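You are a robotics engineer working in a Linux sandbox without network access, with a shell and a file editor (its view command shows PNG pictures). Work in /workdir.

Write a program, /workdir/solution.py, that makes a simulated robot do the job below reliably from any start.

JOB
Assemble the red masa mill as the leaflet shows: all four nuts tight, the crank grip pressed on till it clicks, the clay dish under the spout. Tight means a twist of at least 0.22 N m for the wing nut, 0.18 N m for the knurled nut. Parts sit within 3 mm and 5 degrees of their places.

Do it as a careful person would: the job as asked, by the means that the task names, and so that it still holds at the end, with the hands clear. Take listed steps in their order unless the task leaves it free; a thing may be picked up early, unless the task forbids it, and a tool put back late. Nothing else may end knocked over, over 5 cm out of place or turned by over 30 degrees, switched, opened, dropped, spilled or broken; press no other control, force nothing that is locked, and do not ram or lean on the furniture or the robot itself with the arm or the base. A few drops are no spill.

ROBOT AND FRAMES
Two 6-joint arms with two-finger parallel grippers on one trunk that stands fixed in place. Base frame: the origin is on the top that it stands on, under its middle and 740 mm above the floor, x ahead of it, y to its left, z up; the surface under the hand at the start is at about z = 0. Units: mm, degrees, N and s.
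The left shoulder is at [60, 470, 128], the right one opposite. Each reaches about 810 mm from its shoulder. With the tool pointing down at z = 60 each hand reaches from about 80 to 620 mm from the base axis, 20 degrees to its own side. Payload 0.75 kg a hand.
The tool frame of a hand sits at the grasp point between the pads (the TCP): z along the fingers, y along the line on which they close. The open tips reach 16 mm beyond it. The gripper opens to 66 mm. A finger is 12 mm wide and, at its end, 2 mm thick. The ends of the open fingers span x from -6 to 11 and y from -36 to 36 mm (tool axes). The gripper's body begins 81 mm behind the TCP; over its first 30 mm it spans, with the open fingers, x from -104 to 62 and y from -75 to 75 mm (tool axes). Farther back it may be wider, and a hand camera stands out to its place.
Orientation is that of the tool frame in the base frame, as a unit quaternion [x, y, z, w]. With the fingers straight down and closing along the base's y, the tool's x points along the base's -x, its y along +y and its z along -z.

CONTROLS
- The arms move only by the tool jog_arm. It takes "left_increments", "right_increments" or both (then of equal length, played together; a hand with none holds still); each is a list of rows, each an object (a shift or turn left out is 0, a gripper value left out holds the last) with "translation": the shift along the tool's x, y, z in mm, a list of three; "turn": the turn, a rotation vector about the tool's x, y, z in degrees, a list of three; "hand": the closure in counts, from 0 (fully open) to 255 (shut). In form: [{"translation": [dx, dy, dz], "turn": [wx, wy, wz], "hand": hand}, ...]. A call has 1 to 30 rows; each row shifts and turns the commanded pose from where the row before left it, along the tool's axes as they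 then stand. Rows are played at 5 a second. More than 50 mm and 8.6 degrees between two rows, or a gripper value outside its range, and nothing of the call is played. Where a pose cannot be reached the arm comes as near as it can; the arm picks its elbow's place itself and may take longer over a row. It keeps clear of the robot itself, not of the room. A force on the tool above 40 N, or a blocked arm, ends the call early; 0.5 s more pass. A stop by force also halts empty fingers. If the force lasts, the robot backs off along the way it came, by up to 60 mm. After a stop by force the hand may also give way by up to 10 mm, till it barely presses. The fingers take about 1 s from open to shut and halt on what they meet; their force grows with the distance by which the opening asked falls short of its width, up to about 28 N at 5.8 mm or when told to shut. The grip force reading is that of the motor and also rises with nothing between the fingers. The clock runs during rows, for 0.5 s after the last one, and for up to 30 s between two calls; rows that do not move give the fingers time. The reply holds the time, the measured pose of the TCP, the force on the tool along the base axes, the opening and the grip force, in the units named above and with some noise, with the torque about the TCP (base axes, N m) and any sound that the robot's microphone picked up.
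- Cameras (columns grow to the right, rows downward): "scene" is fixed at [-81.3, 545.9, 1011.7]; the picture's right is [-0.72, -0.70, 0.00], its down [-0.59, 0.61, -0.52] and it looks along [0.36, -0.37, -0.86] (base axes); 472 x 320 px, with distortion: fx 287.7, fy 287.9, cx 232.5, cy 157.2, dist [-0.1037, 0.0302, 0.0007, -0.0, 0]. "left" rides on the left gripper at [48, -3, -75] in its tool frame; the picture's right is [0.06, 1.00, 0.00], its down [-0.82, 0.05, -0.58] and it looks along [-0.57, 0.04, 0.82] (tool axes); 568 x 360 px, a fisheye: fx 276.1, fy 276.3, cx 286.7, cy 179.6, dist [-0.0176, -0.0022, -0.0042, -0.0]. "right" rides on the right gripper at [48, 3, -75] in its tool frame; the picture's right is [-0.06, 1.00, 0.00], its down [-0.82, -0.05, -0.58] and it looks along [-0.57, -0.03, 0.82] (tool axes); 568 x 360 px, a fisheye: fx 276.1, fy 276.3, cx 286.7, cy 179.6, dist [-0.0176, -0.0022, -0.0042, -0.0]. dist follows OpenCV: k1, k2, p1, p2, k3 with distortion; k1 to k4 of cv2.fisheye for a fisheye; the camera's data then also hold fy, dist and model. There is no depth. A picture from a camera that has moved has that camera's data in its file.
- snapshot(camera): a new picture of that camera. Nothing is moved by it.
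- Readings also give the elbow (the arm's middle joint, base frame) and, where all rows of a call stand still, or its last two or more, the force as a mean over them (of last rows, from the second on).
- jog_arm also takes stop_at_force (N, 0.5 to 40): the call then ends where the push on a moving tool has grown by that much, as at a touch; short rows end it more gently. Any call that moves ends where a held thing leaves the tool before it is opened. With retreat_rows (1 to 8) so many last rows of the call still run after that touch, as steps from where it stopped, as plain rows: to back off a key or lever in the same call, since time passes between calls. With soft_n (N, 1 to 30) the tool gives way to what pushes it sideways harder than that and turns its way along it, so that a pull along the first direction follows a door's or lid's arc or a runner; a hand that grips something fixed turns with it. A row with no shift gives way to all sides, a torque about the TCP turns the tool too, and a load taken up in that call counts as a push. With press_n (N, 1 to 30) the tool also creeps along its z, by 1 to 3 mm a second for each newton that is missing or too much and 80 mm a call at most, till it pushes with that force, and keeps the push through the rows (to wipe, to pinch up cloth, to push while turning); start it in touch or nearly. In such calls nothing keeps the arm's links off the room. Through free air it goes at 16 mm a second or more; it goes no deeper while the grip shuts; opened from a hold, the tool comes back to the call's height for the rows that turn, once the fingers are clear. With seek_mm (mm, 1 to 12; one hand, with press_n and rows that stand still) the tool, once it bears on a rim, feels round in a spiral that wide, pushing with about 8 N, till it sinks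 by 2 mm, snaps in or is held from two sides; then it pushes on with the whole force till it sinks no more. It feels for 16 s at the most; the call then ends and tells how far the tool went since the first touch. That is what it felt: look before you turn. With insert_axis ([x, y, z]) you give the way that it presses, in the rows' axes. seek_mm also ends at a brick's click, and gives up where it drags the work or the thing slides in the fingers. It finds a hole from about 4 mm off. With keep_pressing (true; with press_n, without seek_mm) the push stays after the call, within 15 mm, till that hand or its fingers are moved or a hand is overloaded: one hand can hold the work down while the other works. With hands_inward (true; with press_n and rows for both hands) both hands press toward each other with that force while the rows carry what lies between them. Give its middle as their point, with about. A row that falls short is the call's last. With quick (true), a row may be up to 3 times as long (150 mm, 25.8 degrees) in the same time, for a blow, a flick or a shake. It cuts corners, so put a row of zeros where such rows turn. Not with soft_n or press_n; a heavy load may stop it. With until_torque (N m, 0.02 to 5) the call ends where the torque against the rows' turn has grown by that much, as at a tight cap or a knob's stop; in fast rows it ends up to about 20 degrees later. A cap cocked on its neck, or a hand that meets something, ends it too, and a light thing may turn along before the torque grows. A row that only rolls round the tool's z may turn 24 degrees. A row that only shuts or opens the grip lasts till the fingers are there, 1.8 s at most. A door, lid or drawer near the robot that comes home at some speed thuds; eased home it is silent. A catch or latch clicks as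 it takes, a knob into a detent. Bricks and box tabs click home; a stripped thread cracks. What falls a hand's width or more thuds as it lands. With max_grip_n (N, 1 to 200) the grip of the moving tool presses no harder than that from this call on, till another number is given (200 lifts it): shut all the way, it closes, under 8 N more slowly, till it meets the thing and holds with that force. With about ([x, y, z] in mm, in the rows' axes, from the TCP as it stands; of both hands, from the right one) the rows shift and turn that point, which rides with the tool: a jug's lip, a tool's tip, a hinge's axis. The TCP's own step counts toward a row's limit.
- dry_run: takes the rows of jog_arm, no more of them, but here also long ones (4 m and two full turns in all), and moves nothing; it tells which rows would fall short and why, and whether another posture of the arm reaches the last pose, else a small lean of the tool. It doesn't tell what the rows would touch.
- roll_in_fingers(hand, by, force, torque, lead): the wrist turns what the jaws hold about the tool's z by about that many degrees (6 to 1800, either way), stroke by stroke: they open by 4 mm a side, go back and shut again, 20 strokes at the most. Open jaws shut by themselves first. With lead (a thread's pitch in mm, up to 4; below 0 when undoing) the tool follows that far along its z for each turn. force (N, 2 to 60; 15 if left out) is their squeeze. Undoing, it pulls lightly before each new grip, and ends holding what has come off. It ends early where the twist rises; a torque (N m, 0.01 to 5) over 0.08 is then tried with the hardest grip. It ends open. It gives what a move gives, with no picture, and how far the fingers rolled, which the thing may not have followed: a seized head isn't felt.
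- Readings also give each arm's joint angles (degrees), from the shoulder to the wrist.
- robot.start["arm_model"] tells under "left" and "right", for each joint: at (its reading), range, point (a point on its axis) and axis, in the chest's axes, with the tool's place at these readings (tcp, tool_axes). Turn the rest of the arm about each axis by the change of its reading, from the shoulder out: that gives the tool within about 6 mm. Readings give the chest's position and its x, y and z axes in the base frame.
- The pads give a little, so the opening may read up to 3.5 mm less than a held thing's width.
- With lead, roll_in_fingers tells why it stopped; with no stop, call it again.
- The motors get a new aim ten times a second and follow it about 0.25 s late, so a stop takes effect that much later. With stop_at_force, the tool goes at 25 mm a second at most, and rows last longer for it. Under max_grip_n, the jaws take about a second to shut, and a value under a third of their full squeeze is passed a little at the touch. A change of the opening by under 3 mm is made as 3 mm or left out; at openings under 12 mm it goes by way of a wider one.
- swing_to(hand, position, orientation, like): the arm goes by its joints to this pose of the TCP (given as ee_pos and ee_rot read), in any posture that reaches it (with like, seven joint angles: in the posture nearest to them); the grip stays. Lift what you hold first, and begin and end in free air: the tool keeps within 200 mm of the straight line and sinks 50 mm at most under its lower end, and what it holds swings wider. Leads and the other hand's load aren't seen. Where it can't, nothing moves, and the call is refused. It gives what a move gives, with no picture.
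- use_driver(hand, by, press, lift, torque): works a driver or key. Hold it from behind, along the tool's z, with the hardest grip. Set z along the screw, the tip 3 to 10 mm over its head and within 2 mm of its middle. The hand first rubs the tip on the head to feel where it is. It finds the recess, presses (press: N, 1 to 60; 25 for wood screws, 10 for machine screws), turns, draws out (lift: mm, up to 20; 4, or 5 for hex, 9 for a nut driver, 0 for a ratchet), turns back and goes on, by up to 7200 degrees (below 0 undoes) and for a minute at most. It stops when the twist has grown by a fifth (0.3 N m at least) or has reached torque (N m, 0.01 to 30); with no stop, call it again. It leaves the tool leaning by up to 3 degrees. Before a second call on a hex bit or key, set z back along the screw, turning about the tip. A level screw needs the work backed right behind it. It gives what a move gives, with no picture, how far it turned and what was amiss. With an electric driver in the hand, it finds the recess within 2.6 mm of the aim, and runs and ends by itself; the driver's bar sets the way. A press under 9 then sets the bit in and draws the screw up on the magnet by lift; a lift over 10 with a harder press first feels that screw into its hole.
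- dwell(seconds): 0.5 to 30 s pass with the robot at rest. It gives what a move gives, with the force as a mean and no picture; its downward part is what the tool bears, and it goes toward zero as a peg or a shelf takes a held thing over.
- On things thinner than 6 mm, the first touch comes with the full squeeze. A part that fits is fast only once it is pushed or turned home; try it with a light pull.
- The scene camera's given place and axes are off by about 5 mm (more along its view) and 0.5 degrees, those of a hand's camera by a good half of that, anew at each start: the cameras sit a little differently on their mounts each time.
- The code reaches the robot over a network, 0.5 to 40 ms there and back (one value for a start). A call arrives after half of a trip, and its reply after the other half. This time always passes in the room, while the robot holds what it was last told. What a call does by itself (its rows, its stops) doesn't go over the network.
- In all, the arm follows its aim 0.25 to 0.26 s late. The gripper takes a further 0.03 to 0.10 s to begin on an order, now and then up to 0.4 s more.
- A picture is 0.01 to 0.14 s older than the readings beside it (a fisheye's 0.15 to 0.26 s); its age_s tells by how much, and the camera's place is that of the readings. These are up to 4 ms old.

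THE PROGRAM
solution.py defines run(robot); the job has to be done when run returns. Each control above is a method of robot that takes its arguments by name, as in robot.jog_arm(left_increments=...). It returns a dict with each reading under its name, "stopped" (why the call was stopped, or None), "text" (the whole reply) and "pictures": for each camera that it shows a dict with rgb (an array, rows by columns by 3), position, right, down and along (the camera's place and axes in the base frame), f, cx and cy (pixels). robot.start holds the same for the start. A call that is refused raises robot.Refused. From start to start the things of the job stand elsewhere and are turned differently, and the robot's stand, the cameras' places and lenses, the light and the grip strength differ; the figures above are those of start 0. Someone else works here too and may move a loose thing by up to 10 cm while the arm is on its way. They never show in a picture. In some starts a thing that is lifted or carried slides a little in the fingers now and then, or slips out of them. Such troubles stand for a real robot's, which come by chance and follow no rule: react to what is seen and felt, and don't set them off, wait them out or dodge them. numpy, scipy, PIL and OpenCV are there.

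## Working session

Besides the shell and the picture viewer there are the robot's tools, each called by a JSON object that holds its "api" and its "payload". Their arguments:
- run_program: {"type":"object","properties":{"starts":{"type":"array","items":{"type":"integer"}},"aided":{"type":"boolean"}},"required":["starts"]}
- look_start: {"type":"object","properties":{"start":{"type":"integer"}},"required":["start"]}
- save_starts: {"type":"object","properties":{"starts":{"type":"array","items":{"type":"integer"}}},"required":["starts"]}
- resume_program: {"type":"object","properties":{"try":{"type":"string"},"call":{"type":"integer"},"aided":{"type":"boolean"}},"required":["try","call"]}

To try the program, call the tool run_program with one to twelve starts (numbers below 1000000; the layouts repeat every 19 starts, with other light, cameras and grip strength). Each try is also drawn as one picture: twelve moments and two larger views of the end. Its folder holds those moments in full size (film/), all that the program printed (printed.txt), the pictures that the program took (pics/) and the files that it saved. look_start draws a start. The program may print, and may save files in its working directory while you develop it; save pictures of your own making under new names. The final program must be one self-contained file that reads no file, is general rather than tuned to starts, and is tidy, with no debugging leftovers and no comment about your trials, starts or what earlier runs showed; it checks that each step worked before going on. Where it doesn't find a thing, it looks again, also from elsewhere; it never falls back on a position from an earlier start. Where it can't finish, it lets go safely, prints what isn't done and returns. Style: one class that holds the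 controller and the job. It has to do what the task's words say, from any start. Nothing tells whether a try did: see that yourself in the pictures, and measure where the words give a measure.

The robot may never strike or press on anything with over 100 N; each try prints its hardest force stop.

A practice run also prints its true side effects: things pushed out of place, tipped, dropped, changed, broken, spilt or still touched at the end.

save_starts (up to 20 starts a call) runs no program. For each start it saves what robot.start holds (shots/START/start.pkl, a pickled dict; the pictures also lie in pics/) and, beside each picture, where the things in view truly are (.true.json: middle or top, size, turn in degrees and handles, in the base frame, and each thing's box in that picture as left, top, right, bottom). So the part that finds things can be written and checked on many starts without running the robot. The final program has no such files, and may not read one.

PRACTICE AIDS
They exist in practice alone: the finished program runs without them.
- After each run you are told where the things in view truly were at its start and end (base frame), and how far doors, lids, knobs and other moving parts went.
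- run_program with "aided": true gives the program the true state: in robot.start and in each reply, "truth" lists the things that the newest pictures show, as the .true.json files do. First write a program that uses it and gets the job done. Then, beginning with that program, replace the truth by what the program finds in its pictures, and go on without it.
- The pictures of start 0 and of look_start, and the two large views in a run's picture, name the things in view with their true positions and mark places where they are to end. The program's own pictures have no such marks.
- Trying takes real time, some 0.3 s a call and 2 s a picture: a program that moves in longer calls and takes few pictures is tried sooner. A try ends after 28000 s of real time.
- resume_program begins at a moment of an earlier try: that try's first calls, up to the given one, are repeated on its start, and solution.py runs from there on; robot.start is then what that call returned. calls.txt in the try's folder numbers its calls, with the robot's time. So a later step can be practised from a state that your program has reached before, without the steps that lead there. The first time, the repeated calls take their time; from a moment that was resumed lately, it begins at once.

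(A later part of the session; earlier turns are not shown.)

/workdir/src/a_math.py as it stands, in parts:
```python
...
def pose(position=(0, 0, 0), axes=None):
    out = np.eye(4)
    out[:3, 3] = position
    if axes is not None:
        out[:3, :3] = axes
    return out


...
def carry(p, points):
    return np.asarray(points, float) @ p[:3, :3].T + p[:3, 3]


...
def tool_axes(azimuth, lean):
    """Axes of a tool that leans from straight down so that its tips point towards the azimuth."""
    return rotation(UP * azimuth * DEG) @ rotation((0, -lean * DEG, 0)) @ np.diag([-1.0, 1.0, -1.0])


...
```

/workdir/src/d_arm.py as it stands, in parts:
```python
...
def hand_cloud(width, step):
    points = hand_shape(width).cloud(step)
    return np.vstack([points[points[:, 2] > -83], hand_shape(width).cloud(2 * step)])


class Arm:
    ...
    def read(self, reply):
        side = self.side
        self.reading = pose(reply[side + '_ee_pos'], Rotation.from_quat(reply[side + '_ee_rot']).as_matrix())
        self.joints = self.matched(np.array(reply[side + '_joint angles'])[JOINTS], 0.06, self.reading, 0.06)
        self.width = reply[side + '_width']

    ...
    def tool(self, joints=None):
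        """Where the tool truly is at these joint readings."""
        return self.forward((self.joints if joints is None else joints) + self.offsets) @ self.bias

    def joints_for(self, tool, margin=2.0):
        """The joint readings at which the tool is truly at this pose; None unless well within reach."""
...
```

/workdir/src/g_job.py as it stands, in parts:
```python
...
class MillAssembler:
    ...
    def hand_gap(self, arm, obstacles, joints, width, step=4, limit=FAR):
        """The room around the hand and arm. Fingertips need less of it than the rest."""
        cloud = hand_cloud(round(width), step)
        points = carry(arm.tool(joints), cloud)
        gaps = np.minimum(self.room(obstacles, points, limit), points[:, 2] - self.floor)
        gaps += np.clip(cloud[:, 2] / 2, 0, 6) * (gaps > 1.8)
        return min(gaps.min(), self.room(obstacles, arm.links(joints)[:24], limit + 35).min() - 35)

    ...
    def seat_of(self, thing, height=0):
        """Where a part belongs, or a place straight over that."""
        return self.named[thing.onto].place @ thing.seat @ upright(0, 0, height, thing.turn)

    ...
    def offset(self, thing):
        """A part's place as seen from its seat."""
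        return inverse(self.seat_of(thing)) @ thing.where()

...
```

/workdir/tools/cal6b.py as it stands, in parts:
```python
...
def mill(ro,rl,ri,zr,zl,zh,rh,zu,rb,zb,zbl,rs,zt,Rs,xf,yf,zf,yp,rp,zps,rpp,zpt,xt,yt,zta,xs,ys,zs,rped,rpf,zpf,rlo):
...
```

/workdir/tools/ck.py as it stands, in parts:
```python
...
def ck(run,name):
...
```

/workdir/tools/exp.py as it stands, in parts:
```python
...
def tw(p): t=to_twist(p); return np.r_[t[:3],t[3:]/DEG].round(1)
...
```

```bash
cd /workdir; cat src/d_arm.py; cat tools/devjob.py tools/exp.py tools/d7.py tools/ck.py tools/o.sh
```

```text
# ----------------------------------------------------------------------------------------------
# One arm: its joints, its errors, its hand and the room that it takes.
# ----------------------------------------------------------------------------------------------

JOINTS = [0, 1, 3, 4, 5, 6]
SAG = np.array([0, 2.8, 1.3, 3.0, 1.8, 0])                     # degrees by which a joint sags for each metre of lever
PLAY = np.array([0.12, 0.32, 0.42, 0.08, 0.2, 0.13])           # degrees by which friction holds an unloaded joint back
STIFFNESS = np.array([2.9, 3.6, 6.0, 1.5, 2.5, 0.28])          # N m for each degree that a joint lags
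OPEN = 66.0
PINCH = pose((4.3, 0, 12))                                     # where the fingertips hold, in the tool frame
TIP = np.array([0.0, 0.0, 12.0])                               # the same place on the wrist's axis


def angle_about(axis, a, b):
    return np.degrees(np.arctan2(axis @ np.cross(a, b), a @ b - (a @ axis) * (b @ axis)))


def finger_edges(width):
    """The edges of the two fingers that stand out in the hand's own picture."""
    shape = Shape()
    for side in (1, -1):
        inner, outer = (np.array(corners) * (1, side, 1) + (0, side * width / 2, 0) for corners in (
            [(8.3, 0, 16), (-0.7, -0.1, 16), (-23.2, 6.25, -45.8)], [(9.4, 2.5, 14.9), (17.5, 20.3, -25.8)]))
        shape.path(*inner).path(*outer)
    return shape


def finger_covers(width):
    """For each finger, a polygon that hides what the finger hides from the hand's own camera."""
    corners = np.array([(9.2, 0, 16), (-0.7, 0, 16), (-27, 7.3, -56), (10, 5, -80), (25, 90, -85), (31, 90, -42),
                        (22, 27, -34), (17.5, 20.3, -25.8), (9.2, 2, 16), (9.2, 0, 16)])
    polygon = np.vstack([np.linspace(a, b, 6) for a, b in zip(corners, corners[1:])])
    return [polygon * (1, side, 1) + (0, side * width / 2, 0) for side in (1, -1)]


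def loft(*sections):
    """Corners of rectangles (z, least x, most x, least y, most y)."""
    return np.array([(x, y, z) for z, *span in sections for x in span[:2] for y in span[2:]], float)


FINGER = loft((16, -0.7, 9.3, 0, 2), (-26, -16, 21, 4.2, 19), (-50, -25, 28, 6.5, 27), (-81, -20, 20, 9, 27))
PALM = [loft((-81, -18, 20, -75, 75), (-104, -22, 22, -75, 75)),
        loft((-104, -28, 26, -34, 34), (-235, -32, 32, -34, 34)),
        loft((-78, 36, 60, -12, 12), (-104, 20, 62, -14, 14)),
        loft((-96, -105, -103, -23, 23), (-120, -113, -25, -23, 23), (-145, -70, -25, -23, 23))]


@functools.lru_cache(maxsize=None)
def hand_shape(width):
    shape = Shape()
    for corners in [FINGER * (1, side, 1) + (0, side * width / 2, 0) for side in (1, -1)] + PALM:
        shape.solid(corners)
    return shape


@functools.lru_cache(maxsize=None)
def hand_cloud(width, step):
    points = hand_shape(width).cloud(step)
    return np.vstack([points[points[:, 2] > -83], hand_shape(width).cloud(2 * step)])


class Arm:
    """Kinematics from the robot's arm model, with the joint and camera errors found so far."""

    def __init__(self, side, start):
        model, chest = start['arm_model'][side], np.round(start['chest position'])
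        self.side = side
        self.zero = np.array(model['at'])[JOINTS]
        self.limits = np.array(model['range'])[JOINTS]
        self.limits[[0, 2], 1] = 76, 150    # beyond these the robot refuses, to keep the arm off its own body
        self.points = np.array(model['point'])[JOINTS] + chest
        self.axes = unit(np.array(model['axis'])[JOINTS])
        along = self.axes[5] * np.sign(self.axes[5] @ model['tool_axes'][2])
        across = unit(np.cross(along, model['tool_axes'][0]))
        self.rest = pose(model['tcp'] + chest, np.transpose([np.cross(across, along), across, along]))
        self.shoulder = self.points[1]
        self.offsets, self.bias = np.zeros(6), np.eye(4)
        self.read(start)
        self.aim, self.sag, self.load = self.joints, np.zeros(6), None
        self.given_mount = inverse(self.rest) @ camera_pose(start['pictures'][side])
        self.mount = self.given_mount

    def read(self, reply):
        side = self.side
        self.reading = pose(reply[side + '_ee_pos'], Rotation.from_quat(reply[side + '_ee_rot']).as_matrix())
        self.joints = self.matched(np.array(reply[side + '_joint angles'])[JOINTS], 0.06, self.reading, 0.06)
        self.width = reply[side + '_width']

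    def matched(self, joints, joint_error, reading, turn_error):
        """The joints that agree best with both their own rough readings and that of the tool."""
        tool = self.forward(joints)
        moves = adjoint(inverse(tool)) @ self.twists(joints)
        weight = np.linalg.inv(spread(0.1, 0.1, 0.1, turn_error, turn_error, turn_error))
        return joints + np.linalg.solve(moves.T @ weight @ moves + np.eye(6) / joint_error ** 2,
                                        moves.T @ weight @ to_twist(inverse(tool) @ reading))

    def chain(self, joints):
        frames = [np.eye(4)]
        for point, axis, angle in zip(self.points, self.axes, (joints - self.zero) * DEG):
            turn = rotation(axis * angle)
            frames.append(frames[-1] @ pose(point - turn @ point, turn))
        return frames

    def forward(self, joints):
        return self.chain(joints)[-1] @ self.rest

    def twists(self, joints):
        """Columns: the twist of the tool in the base frame for a degree of each joint."""
        columns = []
        for frame, point, axis in zip(self.chain(joints), self.points, self.axes):
            axis = frame[:3, :3] @ axis
            columns.append(np.r_[np.cross(carry(frame, point), axis), axis] * DEG)
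        return np.transpose(columns)

    def solve(self, target):
        """The joints for a tool pose, with the elbow up; None where the wrist is out of reach."""
        axes, upper, fore = self.axes, self.points[2] - self.shoulder, self.points[4] - self.points[2]
        wrist = carry(target @ inverse(self.rest), self.points[4]) - self.shoulder
        bend = (wrist @ wrist - upper @ upper - fore @ fore) / (2 * np.linalg.norm(upper) * np.linalg.norm(fore))
        if abs(bend) >= 1:
            return None
        turns = np.zeros(6)
        turns[2] = np.degrees(np.arccos(bend)) - angle_about(axes[2], upper, fore)
        turns[0] = angle_about(axes[0], upper + fore, wrist)
        waist, elbow = rotation(axes[0] * turns[0] * DEG), rotation(axes[2] * turns[2] * DEG)
        turns[1] = angle_about(axes[1], upper + elbow @ fore, waist.T @ wrist)
        hand = (waist @ rotation(axes[1] * turns[1] * DEG) @ elbow).T @ target[:3, :3]
        pitch = np.degrees(np.arccos(np.clip(unit(fore) @ hand[:, 2], -1, 1)))
        turns[4] = pitch - angle_about(axes[4], fore, self.rest[:3, 2])
        pitched = rotation(axes[4] * turns[4] * DEG) @ self.rest[:3, :3]
        turns[3] = angle_about(axes[3], pitched[:, 2], hand[:, 2])
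        turns[5] = angle_about(axes[5], self.rest[:3, 0], self.rest[:3, :3] @ pitched.T
                               @ rotation(-axes[3] * turns[3] * DEG) @ hand[:, 0])
        return wrap(self.zero + turns)

    def tool(self, joints=None):
        """Where the tool truly is at these joint readings."""
        return self.forward((self.joints if joints is None else joints) + self.offsets) @ self.bias

    def joints_for(self, tool, margin=2.0):
        """The joint readings at which the tool is truly at this pose; None unless well within reach."""
        joints = self.solve(tool @ inverse(self.bias))
        if joints is None:
            return None
        joints = joints - self.offsets
        inside = (joints > self.limits[:, 0] + margin) & (joints < self.limits[:, 1] - margin)
        return joints if inside.all() and joints[2] > 18 + margin and joints[4] > 10 + margin else None

    def levers(self, joints, points):
        """Rows: how far a degree of each joint moves a point."""
        twists = self.twists(joints).T
        return twists[:, :3] + np.cross(twists[:, 3:], points)

    def lags(self, joints):
        """By how many degrees each joint sags, and by how many friction holds it back."""
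        tool = self.forward(joints)
        wrist = carry(tool @ inverse(self.rest), self.points[4])
        levers = self.levers(joints, [wrist] * 3 + [tool[:3, 3]] * 3)[:, 2] / DEG / 1000
        return SAG * levers + self.sag, PLAY + (0, 1.6, 0, 0, 0, 0) * abs(levers)

    def lead_for(self, force, point):
        """By how much the aims have to lead the joints to push with a force at a point."""
        return self.levers(self.joints, point) @ force / DEG / 1000 / STIFFNESS

    def links(self, joints):
        """Points along the middle of the forearm and the upper arm."""
        frames = self.chain(joints + self.offsets)
        elbow, wrist = carry(frames[2], self.points[2]), carry(frames[4], self.points[4])
        return np.vstack([np.linspace(wrist, elbow, 16), np.linspace(elbow, self.shoulder, 16)])

    def cloud(self, joints):
        """Points on and around the whole arm."""
        ball = unit(list(itertools.product((-1, 0, 1), repeat=3)))
        links = np.vstack([self.links(joints), np.linspace(self.shoulder, self.shoulder * (1, 1, 0), 6)])
        hand = carry(self.tool(joints), hand_cloud(round(self.width), 10))
        return np.vstack([(hand[:, None] + 14 * ball[::2]).reshape(-1, 3), (links[:, None] + 50 * ball).reshape(-1, 3)])
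import os; os.environ['OPENBLAS_NUM_THREADS']='1'; os.environ['OMP_NUM_THREADS']='1'
import sys,types,traceback
exec(open('/workdir/tools/dev.py').read()); cv2.setNumThreads(0)
import io
class Counted:
    def __init__(s,robot): s._l=[]; s._r=robot; s.start=robot.start; s.Refused=robot.Refused; s.n=0; s.t=0; s.real=0; s.truth={}; s.note(robot.start)
    def note(s,r):
        s.t=r.get('time_s',s.t); w=0
        s.last=r.get('truth') or getattr(s,'_l',[]); s._l=s.last
        for t in r.get('truth') or []:
            n=t['name']
            if n=='wing nut': n+=str(w); w+=1
            s.truth[n]=t
    def __getattr__(s,name):
        def f(**kw):
            t=time.time(); s.n+=1; r=getattr(s._r,name)(**kw); s.real+=time.time()-t; s.note(r)
            for l in r.get('text','').split('\n'):
                if any(w in l.lower() for w in ('sound','click','thud','crack','heard','microph')): print(f'[{s.n} {s.t:.0f}s] SOUND',name,l[:200],[k for k in r if not k.startswith(('left','right','chest','head','text','pictures','truth','time_s','stopped'))],flush=True)
            return r
        return f
class P(pickle.Pickler):
    def persistent_id(s,o):
        if isinstance(o,Counted): return 'robot'
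        if isinstance(o,type) and o.__name__ in ('Grip','Way','Arm','Thing','Shape','Belief','Dev','MillAssembler','Fit','View','Exp') : return o.__name__
class U(pickle.Unpickler):
    def persistent_load(s,k): return s.robot if k=='robot' else globals().get(k,Dev)
def save(o,path):
    with open(path,'wb') as f: P(f).dump(o)
def load(path,robot=None):
    with open(path,'rb') as f: u=U(f); u.robot=robot; return u.load()
def fmt(p): return '%s yaw %.1f tilt %.1f'%(p[:3,3].round(1),yaw_of(p),tilt_of(p))
def describe(T):
    z=T[:3,2]; lean=np.degrees(np.arccos(-z[2])); return '%s%.0f@%.0f'%('-' if T[2,0]>0.01 else '',lean,heading(z) if lean>1 else heading(-T[:3,0]))
def tw(p): t=to_twist(p); return np.r_[t[:3],t[3:]/DEG].round(1)
class Dev(MillAssembler):
    verbose=True; keep=True
    def __init__(s,robot):
        super().__init__(Counted(robot)); s.moves=[]; s.fits=[]; s.newmill=1
    def say(s,*a): print(f'[{s.robot.n} {s.robot.t:.0f}s]',*a,flush=True); s.log('#',*a)
    def log(s,*a):
        with open('log.txt','a') as f: print(f'[{s.robot.n} {s.robot.t:.0f}s]',*a,file=f)
    def order(s,control,**kw):
        r=super().order(control,**kw)
        if control!='jog_arm' or r['stopped'] or 'sound' in r or any(w in r['text'] for w in ('click','thud','crack','reach')): s.log(control,r['stopped'],{k:v for k,v in r.items() if not k.startswith(('left_','right_','chest','head','text','pictures','truth','time_s','stopped'))},'|'.join(l for l in r['text'].split('\n') if not l.startswith(('left_','right_','chest','head','time_s')))[:500])
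        return r
    def glide(s,arm,way,pace,rest=0,lead=None,led=1):
        q0,aim0,sag0=arm.joints,arm.aim,arm.sag
        super().glide(arm,way,pace,rest,lead,led)
        s.moves.append((s.robot.n,arm.side,q0,aim0,sag0,way[-1],way[-2] if len(way)>1 else q0,arm.aim,arm.joints,lead is None,arm.load and arm.load.name,s.reply[arm.side+'_force'],s.reply[arm.side+'_wrist_torque']))
    def snapshot(s,arm):
        r=super().snapshot(arm); r[0]['n']=s.robot.n; return r
    def view(s,snapshot):
        v=MillAssembler.view(snapshot); v.rgb=snapshot[0]['rgb']; v.n=snapshot[0].get('n',0); return v
    def locate(s,view,thing,least=0.35,**kw):
        before=inverse(view.eye())@thing.where(); dep=s.dependence(view,thing); got=[]; orig=view.fit
        def fit(*a,**k): got.append((orig(*a,**k),a)); return got[-1][0]
        view.fit=fit; sur=[]; so=s.belief.surprise; s.belief.surprise=lambda *a:(sur.append(so(*a)),sur[-1])[1]
        try: r=super().locate(view,thing,least,**kw)
        finally: del view.fit; del s.belief.surprise
        f=got[-1][0] if got else None
        if f is None: s.log('fit',view.n,view.arm.side[0],thing.name,'hidden'); return r
        d=to_twist(inverse(before)@f.place)
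        s.log('fit',view.n,view.arm.side[0],thing.name,'OK' if r else 'REJ','sup %.2f n %d sur %.1f'%(f.support,len(f.points),sur[-1] if sur else -1),'d',np.r_[d[:3],d[3:]/DEG].round(1),'dist %.0f'%np.linalg.norm(f.place[:3,3]))
        if s.keep:
            uv=view.project(carry(f.place,f.points)); c=(uv.max(0)+uv.min(0))/2; h=max((uv.max(0)-uv.min(0)).max()/2*1.3,25)
            im=draw(view,[(uv,(255,0,255) if r else (0,0,255))],(c[0],c[1],h),400); cv2.putText(im,'%d%s %s %.2f'%(view.n,view.arm.side[0],thing.name,f.support),(4,14),0,0.5,(0,255,255))
            os.makedirs('fits',exist_ok=True); cv2.imwrite('fits/%04d_%s.jpg'%(view.n,thing.name.replace(' ','_')),im)
        return r
    def lower(s,arm,th,height,*a,**k):
        b=s.offset(th); r=super().lower(arm,th,height,*a,**k); t=lambda p:np.r_[to_twist(p)[:3],to_twist(p)[3:]/DEG].round(1)
        if height<b[2,3]: s.log('  lower',round(height,1),t(b),'->',t(s.offset(th)),np.array(s.reply[arm.side+'_force']))
        return r
    def plan(s,th):
        w=super().plan(th); th=w.thing; s.say(th.name,th.place[:2,3].round(),w.arm.side[0],'%.1f'%w.cost,describe(s.lying(th)@w.grip.tool),'->',describe(w.goal@w.grip.tool),'drop',w.drop,'' if w.final else 'stage %s tilt %.0f>%.0f'%(w.goal[:2,3].round(),tilt_of(w.start),tilt_of(w.goal))); return w
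    def grasp(s,th,way):
        try: super().grasp(th,way)
        finally: s.log('held',way.arm.width,th.holder and tw(way.grip.tool@th.place))
    def find(s,arm,th):
        s.say(' FIND',th.name); super().find(arm,th); s.say(' found',fmt(th.place))
    def enter(s,arm,th,g):
        n=len(s.moves); s.rubs=[]
        try: super().enter(arm,th,g)
        finally: s.say(' gate',g,'moves',len(s.moves)-n,' '.join(s.rubs[-12:]),tw(s.offset(th)))
    def descend(s,arm,th,h):
        s.rubs=[]; r=super().descend(arm,th,h); s.say(' down',round(h,1),' '.join(s.rubs),tw(s.offset(th)),s.reply[arm.side+'_force']); return r
    def inspect(s,th):
        super().inspect(th); s.say(' inspect',tw(s.offset(th)),s.true(th))
    def ratings(s,views,th,hs):
        r=super().ratings(views,th,hs); s.say(' ratings',(r*100).astype(int)); return r
    def rub(s,arm,th,h,radius,*a):
        b=s.offset(th)[2,3]; r=super().rub(arm,th,h,radius,*a); s.rubs=getattr(s,'rubs',[])+['%.0f>%.0f'%(b,r)]; s.log('  rub',radius,round(b,1),'->',round(r,1)); return r
    def orient(s,view,th,*a,**k):
        p=th.place; super().orient(view,th,*a,**k); s.log('  orient',round(yaw_of(inverse(p)@th.place),1))
    def true(s,th):
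        key={'spindle':'mill spindle','wiper':'masa wiper','worm':'feed worm','gasket':'ring gasket','hopper':'corn hopper','bridge':'bearing bridge','crank':'mill crank','washer':'crank washer','dish':'clay dish'}.get(th.name,th.name)
        return [(t['centre'][:2],t['foot_top_z'],t['yaw'],t['tilt']) for t in s.robot.last if t['name']==key and np.linalg.norm(th.where()[:2,3]-t['centre'][:2])<70]
    def persist(s,step):
        s.at=getattr(s,'at',0)
        if s.at: s.checkpoint('%02d'%s.at)
        ok=super().persist(step); s.at+=1; pickle.dump(s.moves,open('moves.pkl','wb')); return ok
    def recover(s,**k):
        s.say(' RECOVER',k,[(a.width,a.load and a.load.name) for a in s.arms]); super().recover(**k)
    def steps(s):
        return list(super().steps())[getattr(s,'at',0):getattr(s,'until',99)]
    def stroke(s,arm,width,*a):
        r=super().stroke(arm,width,*a); s.log('stroke',width,'T %.2f q6 %.0f w %.1f'%(r,arm.joints[5],arm.width),np.array(s.reply[arm.side+'_force']))
        if r>0.24: s.say(' twist %.2f'%r)
        return r
    def checkpoint(s,name):
        s.absolute=s.robot.n+getattr(s,'base',0); save(s,f'ck_{name}.pkl'); s.say('ck',name,'call',s.robot.n+getattr(s,'base',0),'cpu %.0f real %.0f'%(time.process_time(),s.robot.real))
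    @classmethod
    def resume(cls,robot,path):
        s=load(path,Counted(robot)); s.__class__=cls; s.reply=robot.start; s.moves=[]; s.heard=getattr(s,'heard',''); s.base=getattr(s,'absolute',0)
        for a in s.arms: a.read(robot.start)
        new=make_things(); s.draw=np.random.default_rng(0)
        for a,b in zip(s.things,new):
            for k,v in vars(b).items():
                if k not in ('place','holder','seated')+(('way','perch') if 'way' in vars(a) else ())+(('turn',) if 'turn' in vars(a) else ())+(('stand','rest') if 'gates' in vars(a) and k in ('stand','rest') and a.place is not None else ()): setattr(a,k,v)
        return s
exec(open('/workdir/tools/devjob.py').read())
import glob,re
def start_no(): return int(re.search(r'start(\d+)',os.getcwd()).group(1))
def describe(T):
    z=T[:3,2]; lean=np.degrees(np.arccos(-z[2])); return '%s%.0f@%.0f'%('-' if T[2,0]>0.01 else '',lean,heading(z) if lean>1 else heading(-T[:3,0]))
def guard(f):
    def run(robot):
        box={}
        try: f(robot,box)
        except Exception:
            traceback.print_exc(file=sys.stdout,limit=-2)
            if 's' in box: vars(box['s']).pop('roll',0); save(box['s'],'fail.pkl')
        if 's' in box: pickle.dump(box['s'].moves,open('moves.pkl','wb'))
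    return run
def tw(p): t=to_twist(p); return np.r_[t[:3],t[3:]/DEG].round(1)
def take(s,arm,th,goals,drop=0):
    for _ in range(3):
        start=s.lying(th); c,grip,goal,d=s.choose(arm,th,start,goals,drop)
        s.say(th.name,arm.side,'cost %.1f'%c,describe(start@grip),'->',describe(goal@grip),'drop',d)
        s.travel(arm,s.hover(arm,start@grip,th.width+12),th.width+12,rest=2)
        if not s.sight(arm,th): raise Trouble('not seen')
        s.say(' seen',tw(inverse(start)@th.place))
        if span(start,s.lying(th))<35: break
    s.grasp(arm,th,grip); s.say(' held w %.1f'%arm.width,tw(grip@th.place))
    return goal,d

def begin(robot,box,path=None):
    s=box['s']=Dev.resume(robot,path or f'/workdir/v/found{start_no()}.pkl'); s.floor=0; s.keep=True
    if not getattr(s,'newmill',0): s.mill.place=raised(s.mill.place,-2); s.newmill=1
    if path is None:
        for a in s.arms: a.sag=np.zeros(6)
    return s

def take_part(s,arm,th):
    th.turn=0; base=s.seat_of(th)
    goal,d=take(s,arm,th,[spun(base,t) for t in th.turns],th.drop)
    th.turn=yaw_of(inverse(base)@goal); th.stand=None; th.let=d
    return d
def F(s,arm): return np.array(s.reply[arm.side+'_force'])
def bring(s,arm,th):
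    rise=s.headroom(s.obstacles(arm),th,s.seat_of(th))
    s.travel(arm,s.seat_of(th,rise)@inverse(th.place)); s.watch(s.other(arm)); s.say('rise %.0f'%rise,s.check_hold(arm,th),tw(s.offset(th)))
def gate(s,arm,th,g):
    s.hold_over(arm,th,g+5,1.0); ok=s.check_hold(arm,th); s.hold_over(arm,th,g+3); s.say('gate',g,ok,tw(s.offset(th)),F(s,arm))
    h=s.lower(arm,th,g-6); s.say(' ->',tw(s.offset(th)),F(s,arm)); return h<g-2.5
def seat(s,arm,th,d=0):
    s.lower(arm,th,d-2 if d==0 else d,6); s.say('seat',tw(s.offset(th)),F(s,arm))
    s.let_go(arm,th,s.seat_of(th),spread(.5,.5,1,.3,.3,2)); s.say('let go',arm.width)
def truth(s,name):
    t=s.robot.truth.get(name); return t and {k:v for k,v in t.items() if k in('middle','turn','turned','tilt','turn_deg')}
def load_view(s,path):
    import json
    p=json.load(open(path[:-4]+'.json')); p['rgb']=cv2.imread(path)[:,:,::-1]
    arm=s.left if 'left' in path.split('/')[-1] else s.right
    reading=camera_pose(p)@inverse(arm.given_mount); j=arm.solve(reading)
    return s.view((p,arm,j,arm.width)),j

def tr(s,name,cam='right',high=True):
    r=s.robot.snapshot(camera=cam)
    return [(t['centre'],t['yaw'],t['tilt'],t['foot_top_z']) for t in r['truth'] if t['name']==name and (not high or t['centre'][2]>50)]
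def TQ(s,arm): return np.array(s.reply[arm.side+'_wrist_torque'])

WANT={'bronze bush':49,'mill spindle':49,'masa wiper':63,'grinding plate':81,'feed worm':105,'ring gasket':90,'upper plate':94,'corn hopper':104,'bearing bridge':180,'nylon bush':180,'mill crank':203.5,'crank washer':218,'knurled nut':221,'crank grip':211.5,'clay dish':0,'wing nut':104}
def verdict(s):
    for cam in ('left','right','scene'): s.robot.snapshot(camera=cam)
    bad=[]
    for n,t in s.robot.truth.items():
        k=n.rstrip('012')
        if k not in WANT: continue
        c=np.array(t['centre'][:2])-(395,90); r=np.hypot(*c)
        off={'upper plate':abs(r-12.5),'mill crank':abs(r-54.5),'crank grip':abs(r-111),'wing nut':abs(r-86.5),'clay dish':np.hypot(*(c+(120,0)))}.get(k,r)
        if off>3 or abs(t['foot_top_z'][0]-WANT[k])>2.5 or t['tilt']>3 or (k=='mill crank' and abs(t['yaw']+90)>5): bad.append((n,t['centre'],t['foot_top_z'][0],t['tilt'],t['yaw']))
    return bad
def quiet(f):
    def run(robot):
        import contextlib
        box={}
        with open('out.txt','w',buffering=1) as o, contextlib.redirect_stdout(o):
            try:
                f(robot,box)
                if 'truth' in robot.start: print('VERDICT',verdict(box['s']))
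            except Exception:
                traceback.print_exc(file=sys.stdout,limit=-4)
                if 's' in box: save(box['s'],'fail.pkl')
        L=open('out.txt').read().split('\n'); print(sum('Trouble' in l for l in L),'troubles;',' / '.join(l[:110] for l in L[-3:]))
    return run
exec(open('/workdir/tools/ck.py').read())
def wp(s,arm,nut,point,width=42,stroke=220):
    obstacles=s.obstacles(arm,[nut]); res=[]
    for lean, azimuth in [(0, 0), *itertools.product(range(4, 25, 4), range(0, 360, 15))]:
        joints = arm.joints_for(pose(point, tool_axes(azimuth, lean)) @ pose(-TIP), 1)
        if joints is not None:
            rolls = [np.r_[joints[:5], roll] for roll in range(-170, 171, 10)]
            gaps = np.array([s.hand_gap(arm, obstacles, each, width, 4, 12) for each in rolls])
            res.append(min((lean / 4 + 100 / max(gaps[end - stroke // 10:end + 1].min(), 0.1) ** 2 + (45 / joints[2]) ** 4,lean,azimuth,round(gaps[end - stroke // 10:end + 1].min(),1),round(joints[2]),rolls[end][5]) for end in range(stroke//10,len(rolls))))
    return [tuple(round(float(x),1) for x in r) for r in sorted(res)[:2]]
for a in sys.argv[1:]:
    run,k=a.split(':'); s=ck('058_start'+run,k); print(a,s.left.offsets,tw(s.offset(s.named['spindle'])))
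    for nut in s.things[9:12]: print('  ',wp(s,s.left,nut,s.seat_of(nut,11)[:3,3]))
exec(open('/workdir/tools/exp.py').read())
os.chdir('/workdir/v')
def ck(run,name):
    s=load(f'/workdir/runs/{run}/ck_{name}.pkl',Counted(type('R',(),dict(start={},Refused=None))))
    s.draw=np.random.default_rng(0)
    for a,b in zip(s.things,make_things()):
        for k,v in vars(b).items():
            if k not in ('place','holder','seated','way','perch','turn','stand','rest') or k not in vars(a): setattr(a,k,v)
    s.keep=False; s.log=lambda *a:0
    return s
#!/bin/bash
# compact view of out.txt
grep -v " ck \|VERDICT\|Not done" /workdir/runs/$1/out.txt | sed -e 's/  */ /g; s/\[ /[/g; s/ \]/]/g; s/\.0\b//g; s/moves/mv/' | cut -c1-${2:-120}
```

```bash
cd /workdir; cat src/a_math.py src/c_view.py; ls runs | tail -15
```

```text
import collections
import dataclasses
import functools
import itertools

import cv2
import numpy as np
from scipy.sparse.csgraph import dijkstra
from scipy.spatial import ConvexHull, cKDTree
from scipy.spatial.transform import Rotation

# ----------------------------------------------------------------------------------------------
# Poses: 4 x 4 matrices in millimetres. A twist is a shift (mm) and a rotation vector (rad).
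# ----------------------------------------------------------------------------------------------

UP = np.array([0.0, 0.0, 1.0])
DEG = np.pi / 180


def rotation(vector):
    return cv2.Rodrigues(np.asarray(vector, float))[0]


def rotation_vector(matrix):
    return Rotation.from_matrix(matrix[:3, :3]).as_rotvec()


def pose(position=(0, 0, 0), axes=None):
    out = np.eye(4)
    out[:3, 3] = position
    if axes is not None:
        out[:3, :3] = axes
    return out


def upright(x, y, z=0.0, yaw=0.0):
    return pose((x, y, z), rotation(UP * yaw * DEG))


def inverse(p):
    return pose(-p[:3, :3].T @ p[:3, 3], p[:3, :3].T)


def carry(p, points):
    return np.asarray(points, float) @ p[:3, :3].T + p[:3, 3]


def shifted(p, shift):
    return pose(p[:3, 3] + shift, p[:3, :3])


def raised(p, height):
    return shifted(p, UP * height)


def spun(p, angle):
    """The pose turned about its own z axis."""
    return p @ upright(0, 0, 0, angle)


def from_twist(twist):
    return pose(twist[:3], rotation(twist[3:]))


def to_twist(p):
    return np.r_[p[:3, 3], rotation_vector(p)]


def adjoint(p):
    """Takes a twist from the frame p to its parent."""
    out = np.zeros((6, 6))
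    out[:3, :3] = out[3:, 3:] = p[:3, :3]
    out[:3, 3:] = np.cross(p[:3, 3], p[:3, :3].T).T
    return out


def spread(*sigmas):
    """Covariance of a twist from three spreads in mm and three in degrees."""
    return np.diag(np.r_[sigmas[:3], np.multiply(sigmas[3:], DEG)] ** 2)


def seen_from(p, covariance):
    """A covariance along the base's axes, along those of a pose."""
    turn = adjoint(pose(axes=p[:3, :3].T))
    return turn @ covariance @ turn.T


def unit(vectors):
    vectors = np.asarray(vectors, float)
    return vectors / (np.linalg.norm(vectors, axis=-1, keepdims=True) + 1e-12)


def wrap(angle, period=360.0):
    return (angle + period / 2) % period - period / 2


def yaw_of(p):
    return np.degrees(np.arctan2(p[1, 0] - p[0, 1], p[0, 0] + p[1, 1]))


def tilt_of(p):
    return np.degrees(np.arccos(np.clip(p[2, 2], -1, 1)))


def on_its_side(p):
    return abs(p[2, 2]) < 0.7


def heading(vector):
    return np.degrees(np.arctan2(vector[1], vector[0]))


def direction(angle):
    return np.array([np.cos(angle * DEG), np.sin(angle * DEG), 0.0])


def tool_axes(azimuth, lean):
    """Axes of a tool that leans from straight down so that its tips point towards the azimuth."""
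    return rotation(UP * azimuth * DEG) @ rotation((0, -lean * DEG, 0)) @ np.diag([-1.0, 1.0, -1.0])


def between(a, b, share):
    turn = rotation_vector(inverse(a) @ b)
    return pose(a[:3, 3] + share * (b[:3, 3] - a[:3, 3]), a[:3, :3] @ rotation(share * turn))




# ----------------------------------------------------------------------------------------------
# Pictures: fitting a shape's edges to those in a hand camera's picture.
# ----------------------------------------------------------------------------------------------

class Fit:
    """A pose in the camera's frame, what the edges tell about a twist of it, and how well they match."""

    def __init__(self, place, information, pull, support, points):
        self.place, self.information, self.pull, self.support, self.points = place, information, pull, support, points

    def evidence(self, expected):
        """Information and pull on a twist of the expected pose, allowing for edges that are slightly off."""
        middle, size = self.points.mean(0), np.sqrt(self.points.var(0).sum())
        sight = (inverse(self.place)[:3, 3] - middle) * 0.2 / size
        floor = spread(0.15, 0.15, 0.15, *[0.15 / size / DEG] * 3)
        floor[:3, :3] += np.outer(sight, sight)
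        about = adjoint(pose(middle))
        soften = np.linalg.inv(np.eye(6) + self.information @ about @ floor @ about.T)
        return soften @ self.information, soften @ (self.information @ to_twist(inverse(expected) @ self.place) + self.pull)


def camera_pose(picture):
    axes = np.array([picture['right'], picture['down'], picture['along']]).T
    return pose(picture['position'], Rotation.from_matrix(axes).as_matrix())


def doubled_edges(dx, dy):
    """From the slopes of three colours: how clear the edge is at each pixel, as a vector at twice its angle."""
    xx, yy, xy = (cv2.transform(a * b, np.ones((1, 3))) for a, b in ((dx, dx), (dy, dy), (dx, dy)))
    return np.dstack([xx - yy, 2 * xy]) / (xx + yy + 0.05 ** 2)[..., None]


class View:
    """One fisheye picture with its edges, and the arm and joints that it was taken with."""

    def __init__(self, picture, arm, joints):
        self.arm, self.joints = arm, joints
        self.focus = np.array([picture['f'], picture['fy']])
        self.centre = np.array([picture['cx'], picture['cy']])
        self.lens = np.array(picture['dist'], float)
        self.rgb = np.asarray(picture['rgb'])
        self.open = np.zeros(self.rgb.shape[:2], np.uint8)
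        cv2.circle(self.open, tuple(int(c) for c in self.centre), 288, 1, -1)
        self.open[:2] = self.open[-2:] = self.open[:, :2] = self.open[:, -2:] = 0

    def image(self):
        return cv2.GaussianBlur(self.rgb.astype(np.float32), (0, 0), 0.7)

    @functools.lru_cache(maxsize=4)
    def slopes(self):
        """The change of each colour along rows and columns, as a share of the brightness there."""
        image = self.image()
        level = cv2.GaussianBlur(image.mean(2), (0, 0), 2)[..., None] + 20
        return [cv2.Scharr(image, -1, *way) / 32 / level for way in ((1, 0), (0, 1))]

    def eye(self):
        """The camera's pose in the base frame."""
        return self.arm.tool(self.joints) @ self.arm.mount

    def project(self, points):
        off = np.hypot(points[..., 0], points[..., 1]) + 1e-9
        t = np.arctan2(off, points[..., 2])
        bent = t * (1 + t * t * np.polyval(self.lens[::-1], np.minimum(t * t, 1.7)))
        return self.centre + self.focus * points[..., :2] * (bent / off)[..., None]

    def rays(self, pixels):
        flat = (np.atleast_2d(pixels) - self.centre) / self.focus
        t = bent = np.linalg.norm(flat, axis=1) + 1e-9
        for _ in range(5):
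            t = bent / (1 + t * t * np.polyval(self.lens[::-1], t * t))
        return np.c_[flat * (np.sin(t) / bent)[:, None], np.cos(t)]

    def spot(self, pixel, height):
        """The point at this height that a pixel shows."""
        eye = self.eye()
        ray = eye[:3, :3] @ self.rays(pixel)[0]
        return eye[:3, 3] + ray * (height - eye[2, 3]) / min(ray[2], -0.05)

    @staticmethod
    def at(image, pixels, mode=cv2.INTER_LINEAR):
        grid = np.asarray(pixels, np.float32)
        if grid.ndim == 3:
            return cv2.remap(image, grid, None, mode)
        if not len(grid):
            return np.zeros((0,) + image.shape[2:], image.dtype)
        return cv2.remap(image, grid[:, None], None, mode)[:, 0]

    def shows(self, points):
        return (self.at(self.open, self.project(points), cv2.INTER_NEAREST) > 0) & (points[..., 2] > 0)

    def cover(self, points):
        """Leaves out what lies behind a polygon of points in the camera's frame."""
        polygon = np.round(self.project(points)).astype(np.int32)
        cv2.fillPoly(self.open, [polygon], 0)
        cv2.polylines(self.open, [polygon], True, 0, 4)

    def blot(self, points):
        """Leaves out what lies behind a dense cloud of points in the camera's frame."""
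        columns, rows = np.round(self.project(points[self.shows(points)])).astype(int).T
        dots = np.zeros_like(self.open)
        dots[rows, columns] = 1
        self.open &= 1 - cv2.erode(cv2.dilate(dots, np.ones((9, 9))), np.ones((7, 7)))

    @functools.lru_cache(maxsize=4)
    def directions(self, blur):
        """Edge strength with its doubled angle as two channels, so that clutter averages out."""
        return cv2.GaussianBlur(doubled_edges(*self.slopes()) * self.open[..., None], (0, 0), blur)

    def visible(self, shape, place, others=()):
        """The points and tangents of a shape's edges that this picture would show."""
        eye = inverse(place)[:3, 3]
        points, tangents = shape.outline(eye, np.clip(np.linalg.norm(eye) / 110, 0.7, 4.0))
        seen = self.shows(carry(place, points))
        seen[seen] = ~shape.hides(points[seen], eye)
        for other, its_place in others:
            into = inverse(its_place)
            seen[seen] = ~other.hides(carry(into @ place, points[seen]), into[:3, 3])
        return points[seen], tangents[seen]

    def normals(self, points, tangents):
        pixels = self.project(points)
        along = unit(self.project(points + 0.1 * tangents) - pixels)
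        return pixels, np.stack([-along[..., 1], along[..., 0]], -1)

    def match(self, points, tangents, reach):
        """For each edge point: pixels to the picture's edge, a weight, and how a twist moves it."""
        pixels, normal = self.normals(points, tangents)
        steps = np.arange(-reach, reach + 0.01, 0.5)
        grid = pixels[:, None] + steps[None, :, None] * normal[:, None]
        x, y = (self.at(slope, grid, cv2.INTER_CUBIC) for slope in self.slopes())
        across = np.linalg.norm(x * normal[:, None, :1] + y * normal[:, None, 1:], axis=2)
        along = np.linalg.norm(x * normal[:, None, 1:] - y * normal[:, None, :1], axis=2)
        strength = np.maximum(across - along, 0) * self.at(self.open, grid, cv2.INTER_NEAREST)
        strength = (strength ** 2 / (strength ** 2 + 0.04 ** 2))[:, 1:-1]
        strength *= (across[:, 1:-1] >= across[:, :-2]) & (across[:, 1:-1] > across[:, 2:])
        best, each = (strength * np.exp(-2 * (steps[1:-1] / reach) ** 2)).argmax(1), np.arange(len(points))
        before, top, after = (across[each, best + i] for i in range(3))
        weight = strength[each, best]
        gap = (steps[best + 1] + 0.25 * (before - after) / np.minimum(before - 2 * top + after, -1e-9)) * (weight > 0)
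        moves = ((self.project(points[:, None] + 0.05 * np.eye(3)) - pixels[:, None]) * normal[:, None]).sum(2) / 0.05
        return gap, weight, np.c_[moves, np.cross(points, moves)]

    def refine(self, points, tangents, place, expected, doubt, reaches):
        """Draws the edges onto the picture's, held back by the expected place and the doubt about it.

        The shape may be a little wider or taller than its model, so its size in the picture counts for less."""
        hold = np.linalg.inv(doubt)
        for reach in reaches:
            gap, weight, moves = self.match(carry(place, points), tangents @ place[:3, :3].T, reach)
            moves = moves @ adjoint(place)
            trust = weight / (1 + (4 * gap / reach) ** 2) ** 2
            information, pull = moves.T @ (moves * trust[:, None]), moves.T @ (trust * gap)
            step = np.linalg.solve(information + hold, pull - hold @ to_twist(inverse(expected) @ place))
            place = place @ from_twist(step)
        gap = gap - moves @ step
        outward = np.clip((points - points.mean(0)) / (points.std(0) + 0.5), -1.5, 1.5) * moves[:, :3]
        moves = np.c_[moves, outward[:, :2].sum(1), outward[:, 2]]
        trust = trust / (1 + len(points) / 200)
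        information, pull = moves.T @ (moves * trust[:, None]), moves.T @ (trust * gap)
        swelling = information[:6, 6:] @ np.linalg.inv(information[6:, 6:] + np.diag((0.15 + points.std(0)[1:] / 200) ** -2))
        return Fit(place, information[:6, :6] - swelling @ information[6:, :6], pull[:6] - swelling @ pull[6:],
                   np.mean(weight * np.exp(-0.5 * (gap / 0.7) ** 2)), points)

    def guesses(self, points, tangents, expected, doubt, keep):
        """The likeliest of many places drawn within the doubt, and how many pixels they may be off."""
        thin = slice(None, None, max(1, len(points) // 150))
        points, tangents, root = points[thin], tangents[thin], np.linalg.cholesky(doubt)
        pixels, normal = self.normals(carry(expected, points), tangents @ expected[:3, :3].T)
        moves = np.array([self.project(carry(expected @ from_twist(0.01 * twist), points)) - pixels for twist in root.T]) / 0.01
        scatter = np.sqrt((moves ** 2).sum((0, 2)).mean())
        if scatter < 1.5:
            return [], 4
        draws = np.random.default_rng(0).normal(0, 1.3, (int(np.clip(40 * scatter ** 2, 300, 8000)), 6))
        blur = 1.0 if scatter < 8 else 2.0
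        field = self.at(self.directions(blur), pixels + np.tensordot(draws, moves, 1))
        doubled = np.c_[normal[:, 0] ** 2 - normal[:, 1] ** 2, 2 * normal[:, 0] * normal[:, 1]]
        score = (field * doubled).sum(2).mean(1) - 0.002 * (draws ** 2).sum(1)
        return [expected @ from_twist(root @ draws[i]) for i in np.argsort(-score)[:keep]], 4 + 2 * blur

    def fit(self, shape, expected, doubt, others=(), keep=4):
        """Finds a shape near its expected place in the camera's frame; None if too little of it shows."""
        points, tangents = self.visible(shape, expected, others)
        if len(points) < 12:
            return None
        doubt = doubt + spread(0.2, 0.2, 0.2, 0.1, 0.1, 0.1)
        starts, reach = self.guesses(points, tangents, expected, doubt, keep)
        best = max((self.refine(points, tangents, start, expected, doubt, (reach, reach, 4, 4, 3))
                    for start in [expected] + starts), key=lambda fit: fit.support)
        points, tangents = self.visible(shape, best.place, others)
        return self.refine(points, tangents, best.place, expected, doubt, (3, 3, 2.5)) if len(points) >= 12 else None


class Belief:
    """A Kalman filter over attributes of the arms and things: poses, or the six offsets of an arm."""

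    def __init__(self, unknowns):
        self.slots = {unknown: slice(6 * i, 6 * i + 6) for i, unknown in enumerate(unknowns)}
        self.covariance = np.zeros((6 * len(unknowns),) * 2)

    def reset(self, unknown, doubt):
        slot = self.slots[unknown]
        self.covariance[slot] = self.covariance[:, slot] = 0
        self.covariance[slot, slot] = doubt

    def loosen(self, unknown, doubt):
        self.covariance[self.slots[unknown], self.slots[unknown]] += doubt

    def dependence(self, terms):
        matrix = np.zeros((6, len(self.covariance)))
        for unknown, block in terms:
            matrix[:, self.slots[unknown]] += block
        return matrix

    def doubt(self, dependence):
        return dependence @ self.covariance @ dependence.T

    def surprise(self, dependence, information, pull):
        """By how many standard deviations this evidence would move what it is about."""
        doubt = self.doubt(dependence)
        weights = np.linalg.solve(np.eye(6) + information @ doubt, pull)
        return np.sqrt(max(weights @ doubt @ weights, 0))

    def update(self, dependence, information, pull):
        gain = self.covariance @ dependence.T @ np.linalg.inv(np.eye(6) + information @ self.doubt(dependence))
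        steps, covariance = gain @ pull, self.covariance - gain @ information @ dependence @ self.covariance
        self.covariance = (covariance + covariance.T) / 2
        for (owner, name), slot in self.slots.items():
            if steps[slot].any():
                value = getattr(owner, name)
                setattr(owner, name, value + steps[slot] if value.ndim == 1 else value @ from_twist(steps[slot]))
053_start5
054_start7
055_start5
056_start3
057_start3
058_start11
058_start12
058_start13
058_start14
058_start15
058_start16
058_start17
058_start18
058_start20
058_start24
```

```bash
cd /workdir; cat > tools/d8.py <<'E'
exec(open('/workdir/tools/ck.py').read())
for a in sys.argv[1:]:
    run,k=a.split(':'); s=ck('058_start'+run,k); arm=s.left
    print(a,'right',fmt(s.right.tool()),s.right.joints.round(),s.right.width)
    nut=s.things[11]; point=s.seat_of(nut,11)[:3,3]; print('point',point.round(1))
    for name,without in (('all',[nut]),('no right',[nut,s.right]),('no loose',[nut,s.right]+[t for t in s.things[1:] if not t.seated])):
        obstacles=s.obstacles(arm,without); res=[]
        for lean, azimuth in [(0, 0), *itertools.product(range(4, 25, 4), range(0, 360, 15))]:
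            joints = arm.joints_for(pose(point, tool_axes(azimuth, lean)) @ pose(-TIP), 1)
            if joints is not None:
                rolls = [np.r_[joints[:5], roll] for roll in range(-170, 171, 10)]
                gaps = np.array([s.hand_gap(arm, obstacles, each, 42, 4, 12) for each in rolls])
                res.append(min((lean / 4 + 100 / max(gaps[end - 22:end + 1].min(), 0.1) ** 2 + (45 / joints[2]) ** 4,lean,azimuth,round(gaps[end - 22:end + 1].min(),1),round(joints[2]),round(joints[4]),round(joints[0]),rolls[end][5]) for end in range(22,len(rolls))))
        print('  ',name,len(res),[tuple(round(float(x),1) for x in r) for r in sorted(res)[:2]])
E
python3 tools/d8.py 11:11 11:14 11:16 13:14; tools/o.sh 058_start11 150 | tail -32
```

```text
11:11 right [347.1  12.7 160.2] yaw 43.1 tilt 168.8 [59. 35. 51.  1. 81. 16.] 21.3
point [349.6  14.2 115. ]
   all 112 [(3690.8, 24.0, 285.0, 0.2, 83.0, 54.0, 52.0, 50.0), (10000.7, 0.0, 0.0, -32.9, 48.0, 92.0, 56.0, 50.0)]
   no right 112 [(13.8, 8.0, 330.0, 2.9, 61.0, 79.0, 57.0, 50.0), (14.1, 8.0, 315.0, 2.9, 63.0, 78.0, 56.0, 50.0)]
   no loose 112 [(13.8, 8.0, 330.0, 2.9, 61.0, 79.0, 57.0, 50.0), (14.1, 8.0, 315.0, 2.9, 63.0, 78.0, 56.0, 50.0)]
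11:14 right [ 307.6 -405.8  291.7] yaw 13.0 tilt 159.3 [ 14. -32. 110.   3.  80.  -1.] 21.3
point [349.6  14.2 115. ]
   all 112 [(14.0, 8.0, 315.0, 2.9, 63.0, 78.0, 56.0, 50.0), (14.7, 8.0, 330.0, 2.8, 61.0, 79.0, 57.0, 50.0)]
   no right 112 [(14.0, 8.0, 315.0, 2.9, 63.0, 78.0, 56.0, 50.0), (14.7, 8.0, 330.0, 2.8, 61.0, 79.0, 57.0, 50.0)]
   no loose 112 [(14.0, 8.0, 315.0, 2.9, 63.0, 78.0, 56.0, 50.0), (14.7, 8.0, 330.0, 2.8, 61.0, 79.0, 57.0, 50.0)]
11:16 right [ 307.6 -405.8  291.7] yaw 13.0 tilt 159.3 [ 14. -32. 110.   3.  80.  -1.] 21.3
point [349.6  14.2 115. ]
   all 112 [(16.7, 8.0, 330.0, 2.6, 61.0, 79.0, 57.0, 50.0), (21.0, 8.0, 0.0, 2.3, 56.0, 84.0, 58.0, 140.0)]
   no right 112 [(16.7, 8.0, 330.0, 2.6, 61.0, 79.0, 57.0, 50.0), (21.0, 8.0, 0.0, 2.3, 56.0, 84.0, 58.0, 140.0)]
   no loose 112 [(16.7, 8.0, 330.0, 2.6, 61.0, 79.0, 57.0, 50.0), (21.0, 8.0, 0.0, 2.3, 56.0, 84.0, 58.0, 140.0)]
13:14 right [ 307.  -405.7  291.4] yaw 14.7 tilt 159.6 [ 14. -32. 110.   0.  83.  -1.] 65.8
point [351.2  17.6 115. ]
   all 114 [(5.4, 16.0, 345.0, 9.0, 68.0, 71.0, 62.0, 50.0), (5.6, 16.0, 0.0, 8.5, 64.0, 77.0, 63.0, 50.0)]
   no right 114 [(5.4, 16.0, 345.0, 9.0, 68.0, 71.0, 62.0, 50.0), (5.6, 16.0, 0.0, 8.5, 64.0, 77.0, 63.0, 50.0)]
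   no loose 114 [(5.4, 16.0, 345.0, 9.0, 68.0, 71.0, 62.0, 50.0), (5.6, 16.0, 0.0, 8.5, 64.0, 77.0, 63.0, 50.0)]
[320 515s] down -2 [-0.1 -1. 1.2 0. -0.3 -0.5] [-2.1, 1, -1.6]
[324 517s] ratings [52 52 52]
[324 517s] inspect [-0.9 -0.7 1.1 0.1 -0.1 -9.1] [([389, 79], [94, 124], 150, 0)]
[324 517s] wing nut [225. 31.] l 2.6 10@2 -> 10@-46 drop 0 
[352 568s] gate 12 mv 8 10>8 [1. 0.8 7.7 0.2 -0.6 0.]
[353 569s] down 4 [0. 0.5 5. 0.1 0. 0.] [-1.1, 0.4, 1.5]
[357 572s] ratings [63 64 59]
[357 572s] inspect [0.3 0.9 6.6 -0.1 -0. -0.1] [([482, 90], [110, 129], -44, 0)]
[357 572s] wing nut [263. -41.] l 1.7 0@-26 -> 0@-106 drop 0 
[385 617s] gate 12 mv 10 7>6 [0.1 -0.4 6.1 -0.4 0. 0.]
[386 618s] down 4 [0. -0.5 6.2 -0.2 0.3 0.] [-2.4, 1.5, 2.2]
[390 620s] ratings [61 57 47]
[390 620s] inspect [-0.7 -0.3 6.3 -0. -0. -0.1] [([352, 165], [110, 129], -105, 0)]
[390 620s] wing nut [238. -191.] r 6 10@11 -> 10@44 drop 0 
[414 659s] gate 12 mv 6 11>6 [-0.3 -0.5 6.3 -0.1 -0.2 0.1]
[415 660s] down 4 [-0.5 -0.6 6.4 -0.1 0.1 0.] [-4.1, -9.3, -0.3]
[419 662s] ratings [54 51 26]
[419 662s] inspect [-0.1 -0. 6.3 -0. -0. -2.6] [([352, 15], [110, 129], 42, 0)]
[537 961s] twist 0.25
[550 976s] twist 0.61
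[580 1034s] twist 0.43
[610 1077s] twist 0.86
Trouble: there is no room to turn the wing nut
[613 1080s] RECOVER {'put_back': False} [(42.3, None), (21.3, None)]
Trouble: there is no room to turn the wing nut
[617 1089s] RECOVER {'put_back': True} [(52.4, None), (31.4, None)]
Trouble: there is no room to turn the wing nut
[621 1100s] RECOVER {'put_back': False} [(62.2, None), (41.2, None)]
Trouble: there is no room to turn the wing nut
[625 1111s] RECOVER {'put_back': True} [(66.1, None), (51.2, None)]
Trouble: there is no room to turn the wing nut
[629 1120s] RECOVER {'giving_up': True} [(66.1, None), (61.3, None)]
```

```bash
cd /workdir; cat > tools/d8.py <<'E'
exec(open('/workdir/tools/ck.py').read())
for a in sys.argv[1:]:
    run,k=a.split(':'); s=ck('058_start'+run,k); arm=s.left
    nut=s.things[11]; point=s.seat_of(nut,11)[:3,3]; print(a,'point',point.round(1),fmt(s.mill.place))
    for t in s.things[2:12]: print('    ',t.name,tw(s.offset(t)))
    for lean,az in ((16,345),(8,330)):
        joints = arm.joints_for(pose(point, tool_axes(az, lean)) @ pose(-TIP), 1)
        cloud=hand_cloud(42,4)
        for t in s.things[:12]:
            if t is nut: continue
            tr=cKDTree(carry(t.place,t.fine)); g=[]
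            for roll in range(-170,51,10):
                d=tr.query(carry(arm.tool(np.r_[joints[:5],roll]),cloud))[0]; g.append((d.min().round(1),roll,cloud[d.argmin()].round()))
            m=min(g,key=lambda e:e[0])
            if m[0]<10: print('  ',lean,az,t.name,m)
E
python3 tools/d8.py 11:14 13:14
```

```text
11:14 point [349.6  14.2 115. ] [393.6  88.5  -0. ] yaw -0.6 tilt 0.0
     bronze bush [-0.6 -1.   1.2  0.1 -0.   0. ]
     spindle [-0.2 -0.3  1.8  0.1 -0.5 -0.8]
     wiper [ 0.8  1.7 -0.6 -0.2  0.4  0.5]
     grinding plate [ 0.5 -1.3  0.4  0.3 -0.6  1.2]
     worm [-0.4  0.1  0.9 -0.  -0.1 -0.6]
     gasket [1.  1.4 0.7 0.4 0.  0. ]
     upper plate [-0.9 -0.7  1.1  0.1 -0.1 -9.1]
     wing nut [  0.    0.    0.5   0.   -0.  126.2]
     wing nut [  0.    0.    0.5   0.   -0.  -56.2]
     wing nut [  0.   -0.    0.5   0.   -0.  -56.8]
   16 345 upper plate (np.float64(0.3), -20, array([  9., -21.,  16.]))
   8 330 mill (np.float64(2.8), -90, array([ 28.,  47., -48.]))
   8 330 spindle (np.float64(6.1), 30, array([-12.,  75., -81.]))
   8 330 upper plate (np.float64(3.1), -40, array([  9., -21.,  16.]))
13:14 point [351.2  17.6 115. ] [393.9  92.6  -0. ] yaw 0.3 tilt 0.0
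     bronze bush [ 0.5 -0.9  0.8  0.1 -0.  -0.1]
     spindle [ 0.1 -0.   1.9 -0.3 -0.4 -1.2]
     wiper [ 0.1  2.1 -0.7  0.5 -0.4  0.9]
     grinding plate [-0.6  0.4 -0.3  0.1  0.1  1.7]
     worm [ 0.8 -0.1 -0.6  0.   0.1 -1.6]
     gasket [ 2.  -0.3  1.5  0.5  0.2  0.1]
     upper plate [ 0.1 -0.4  0.  -0.2 -0.1  1. ]
     wing nut [  0.    0.    0.5  -0.   -0.  -58.9]
     wing nut [ -0.   -0.    0.5   0.    0.  109.2]
     wing nut [   0.     0.     3.    -0.    -0.  -141.5]
   16 345 upper plate (np.float64(3.0), -70, array([  8., -21.,  16.]))
   8 330 mill (np.float64(1.7), -100, array([ 26.,  46., -45.]))
   8 330 spindle (np.float64(3.4), 0, array([ 21.,  75., -89.]))
   8 330 upper plate (np.float64(4.3), -80, array([  8., -21.,  16.]))
```

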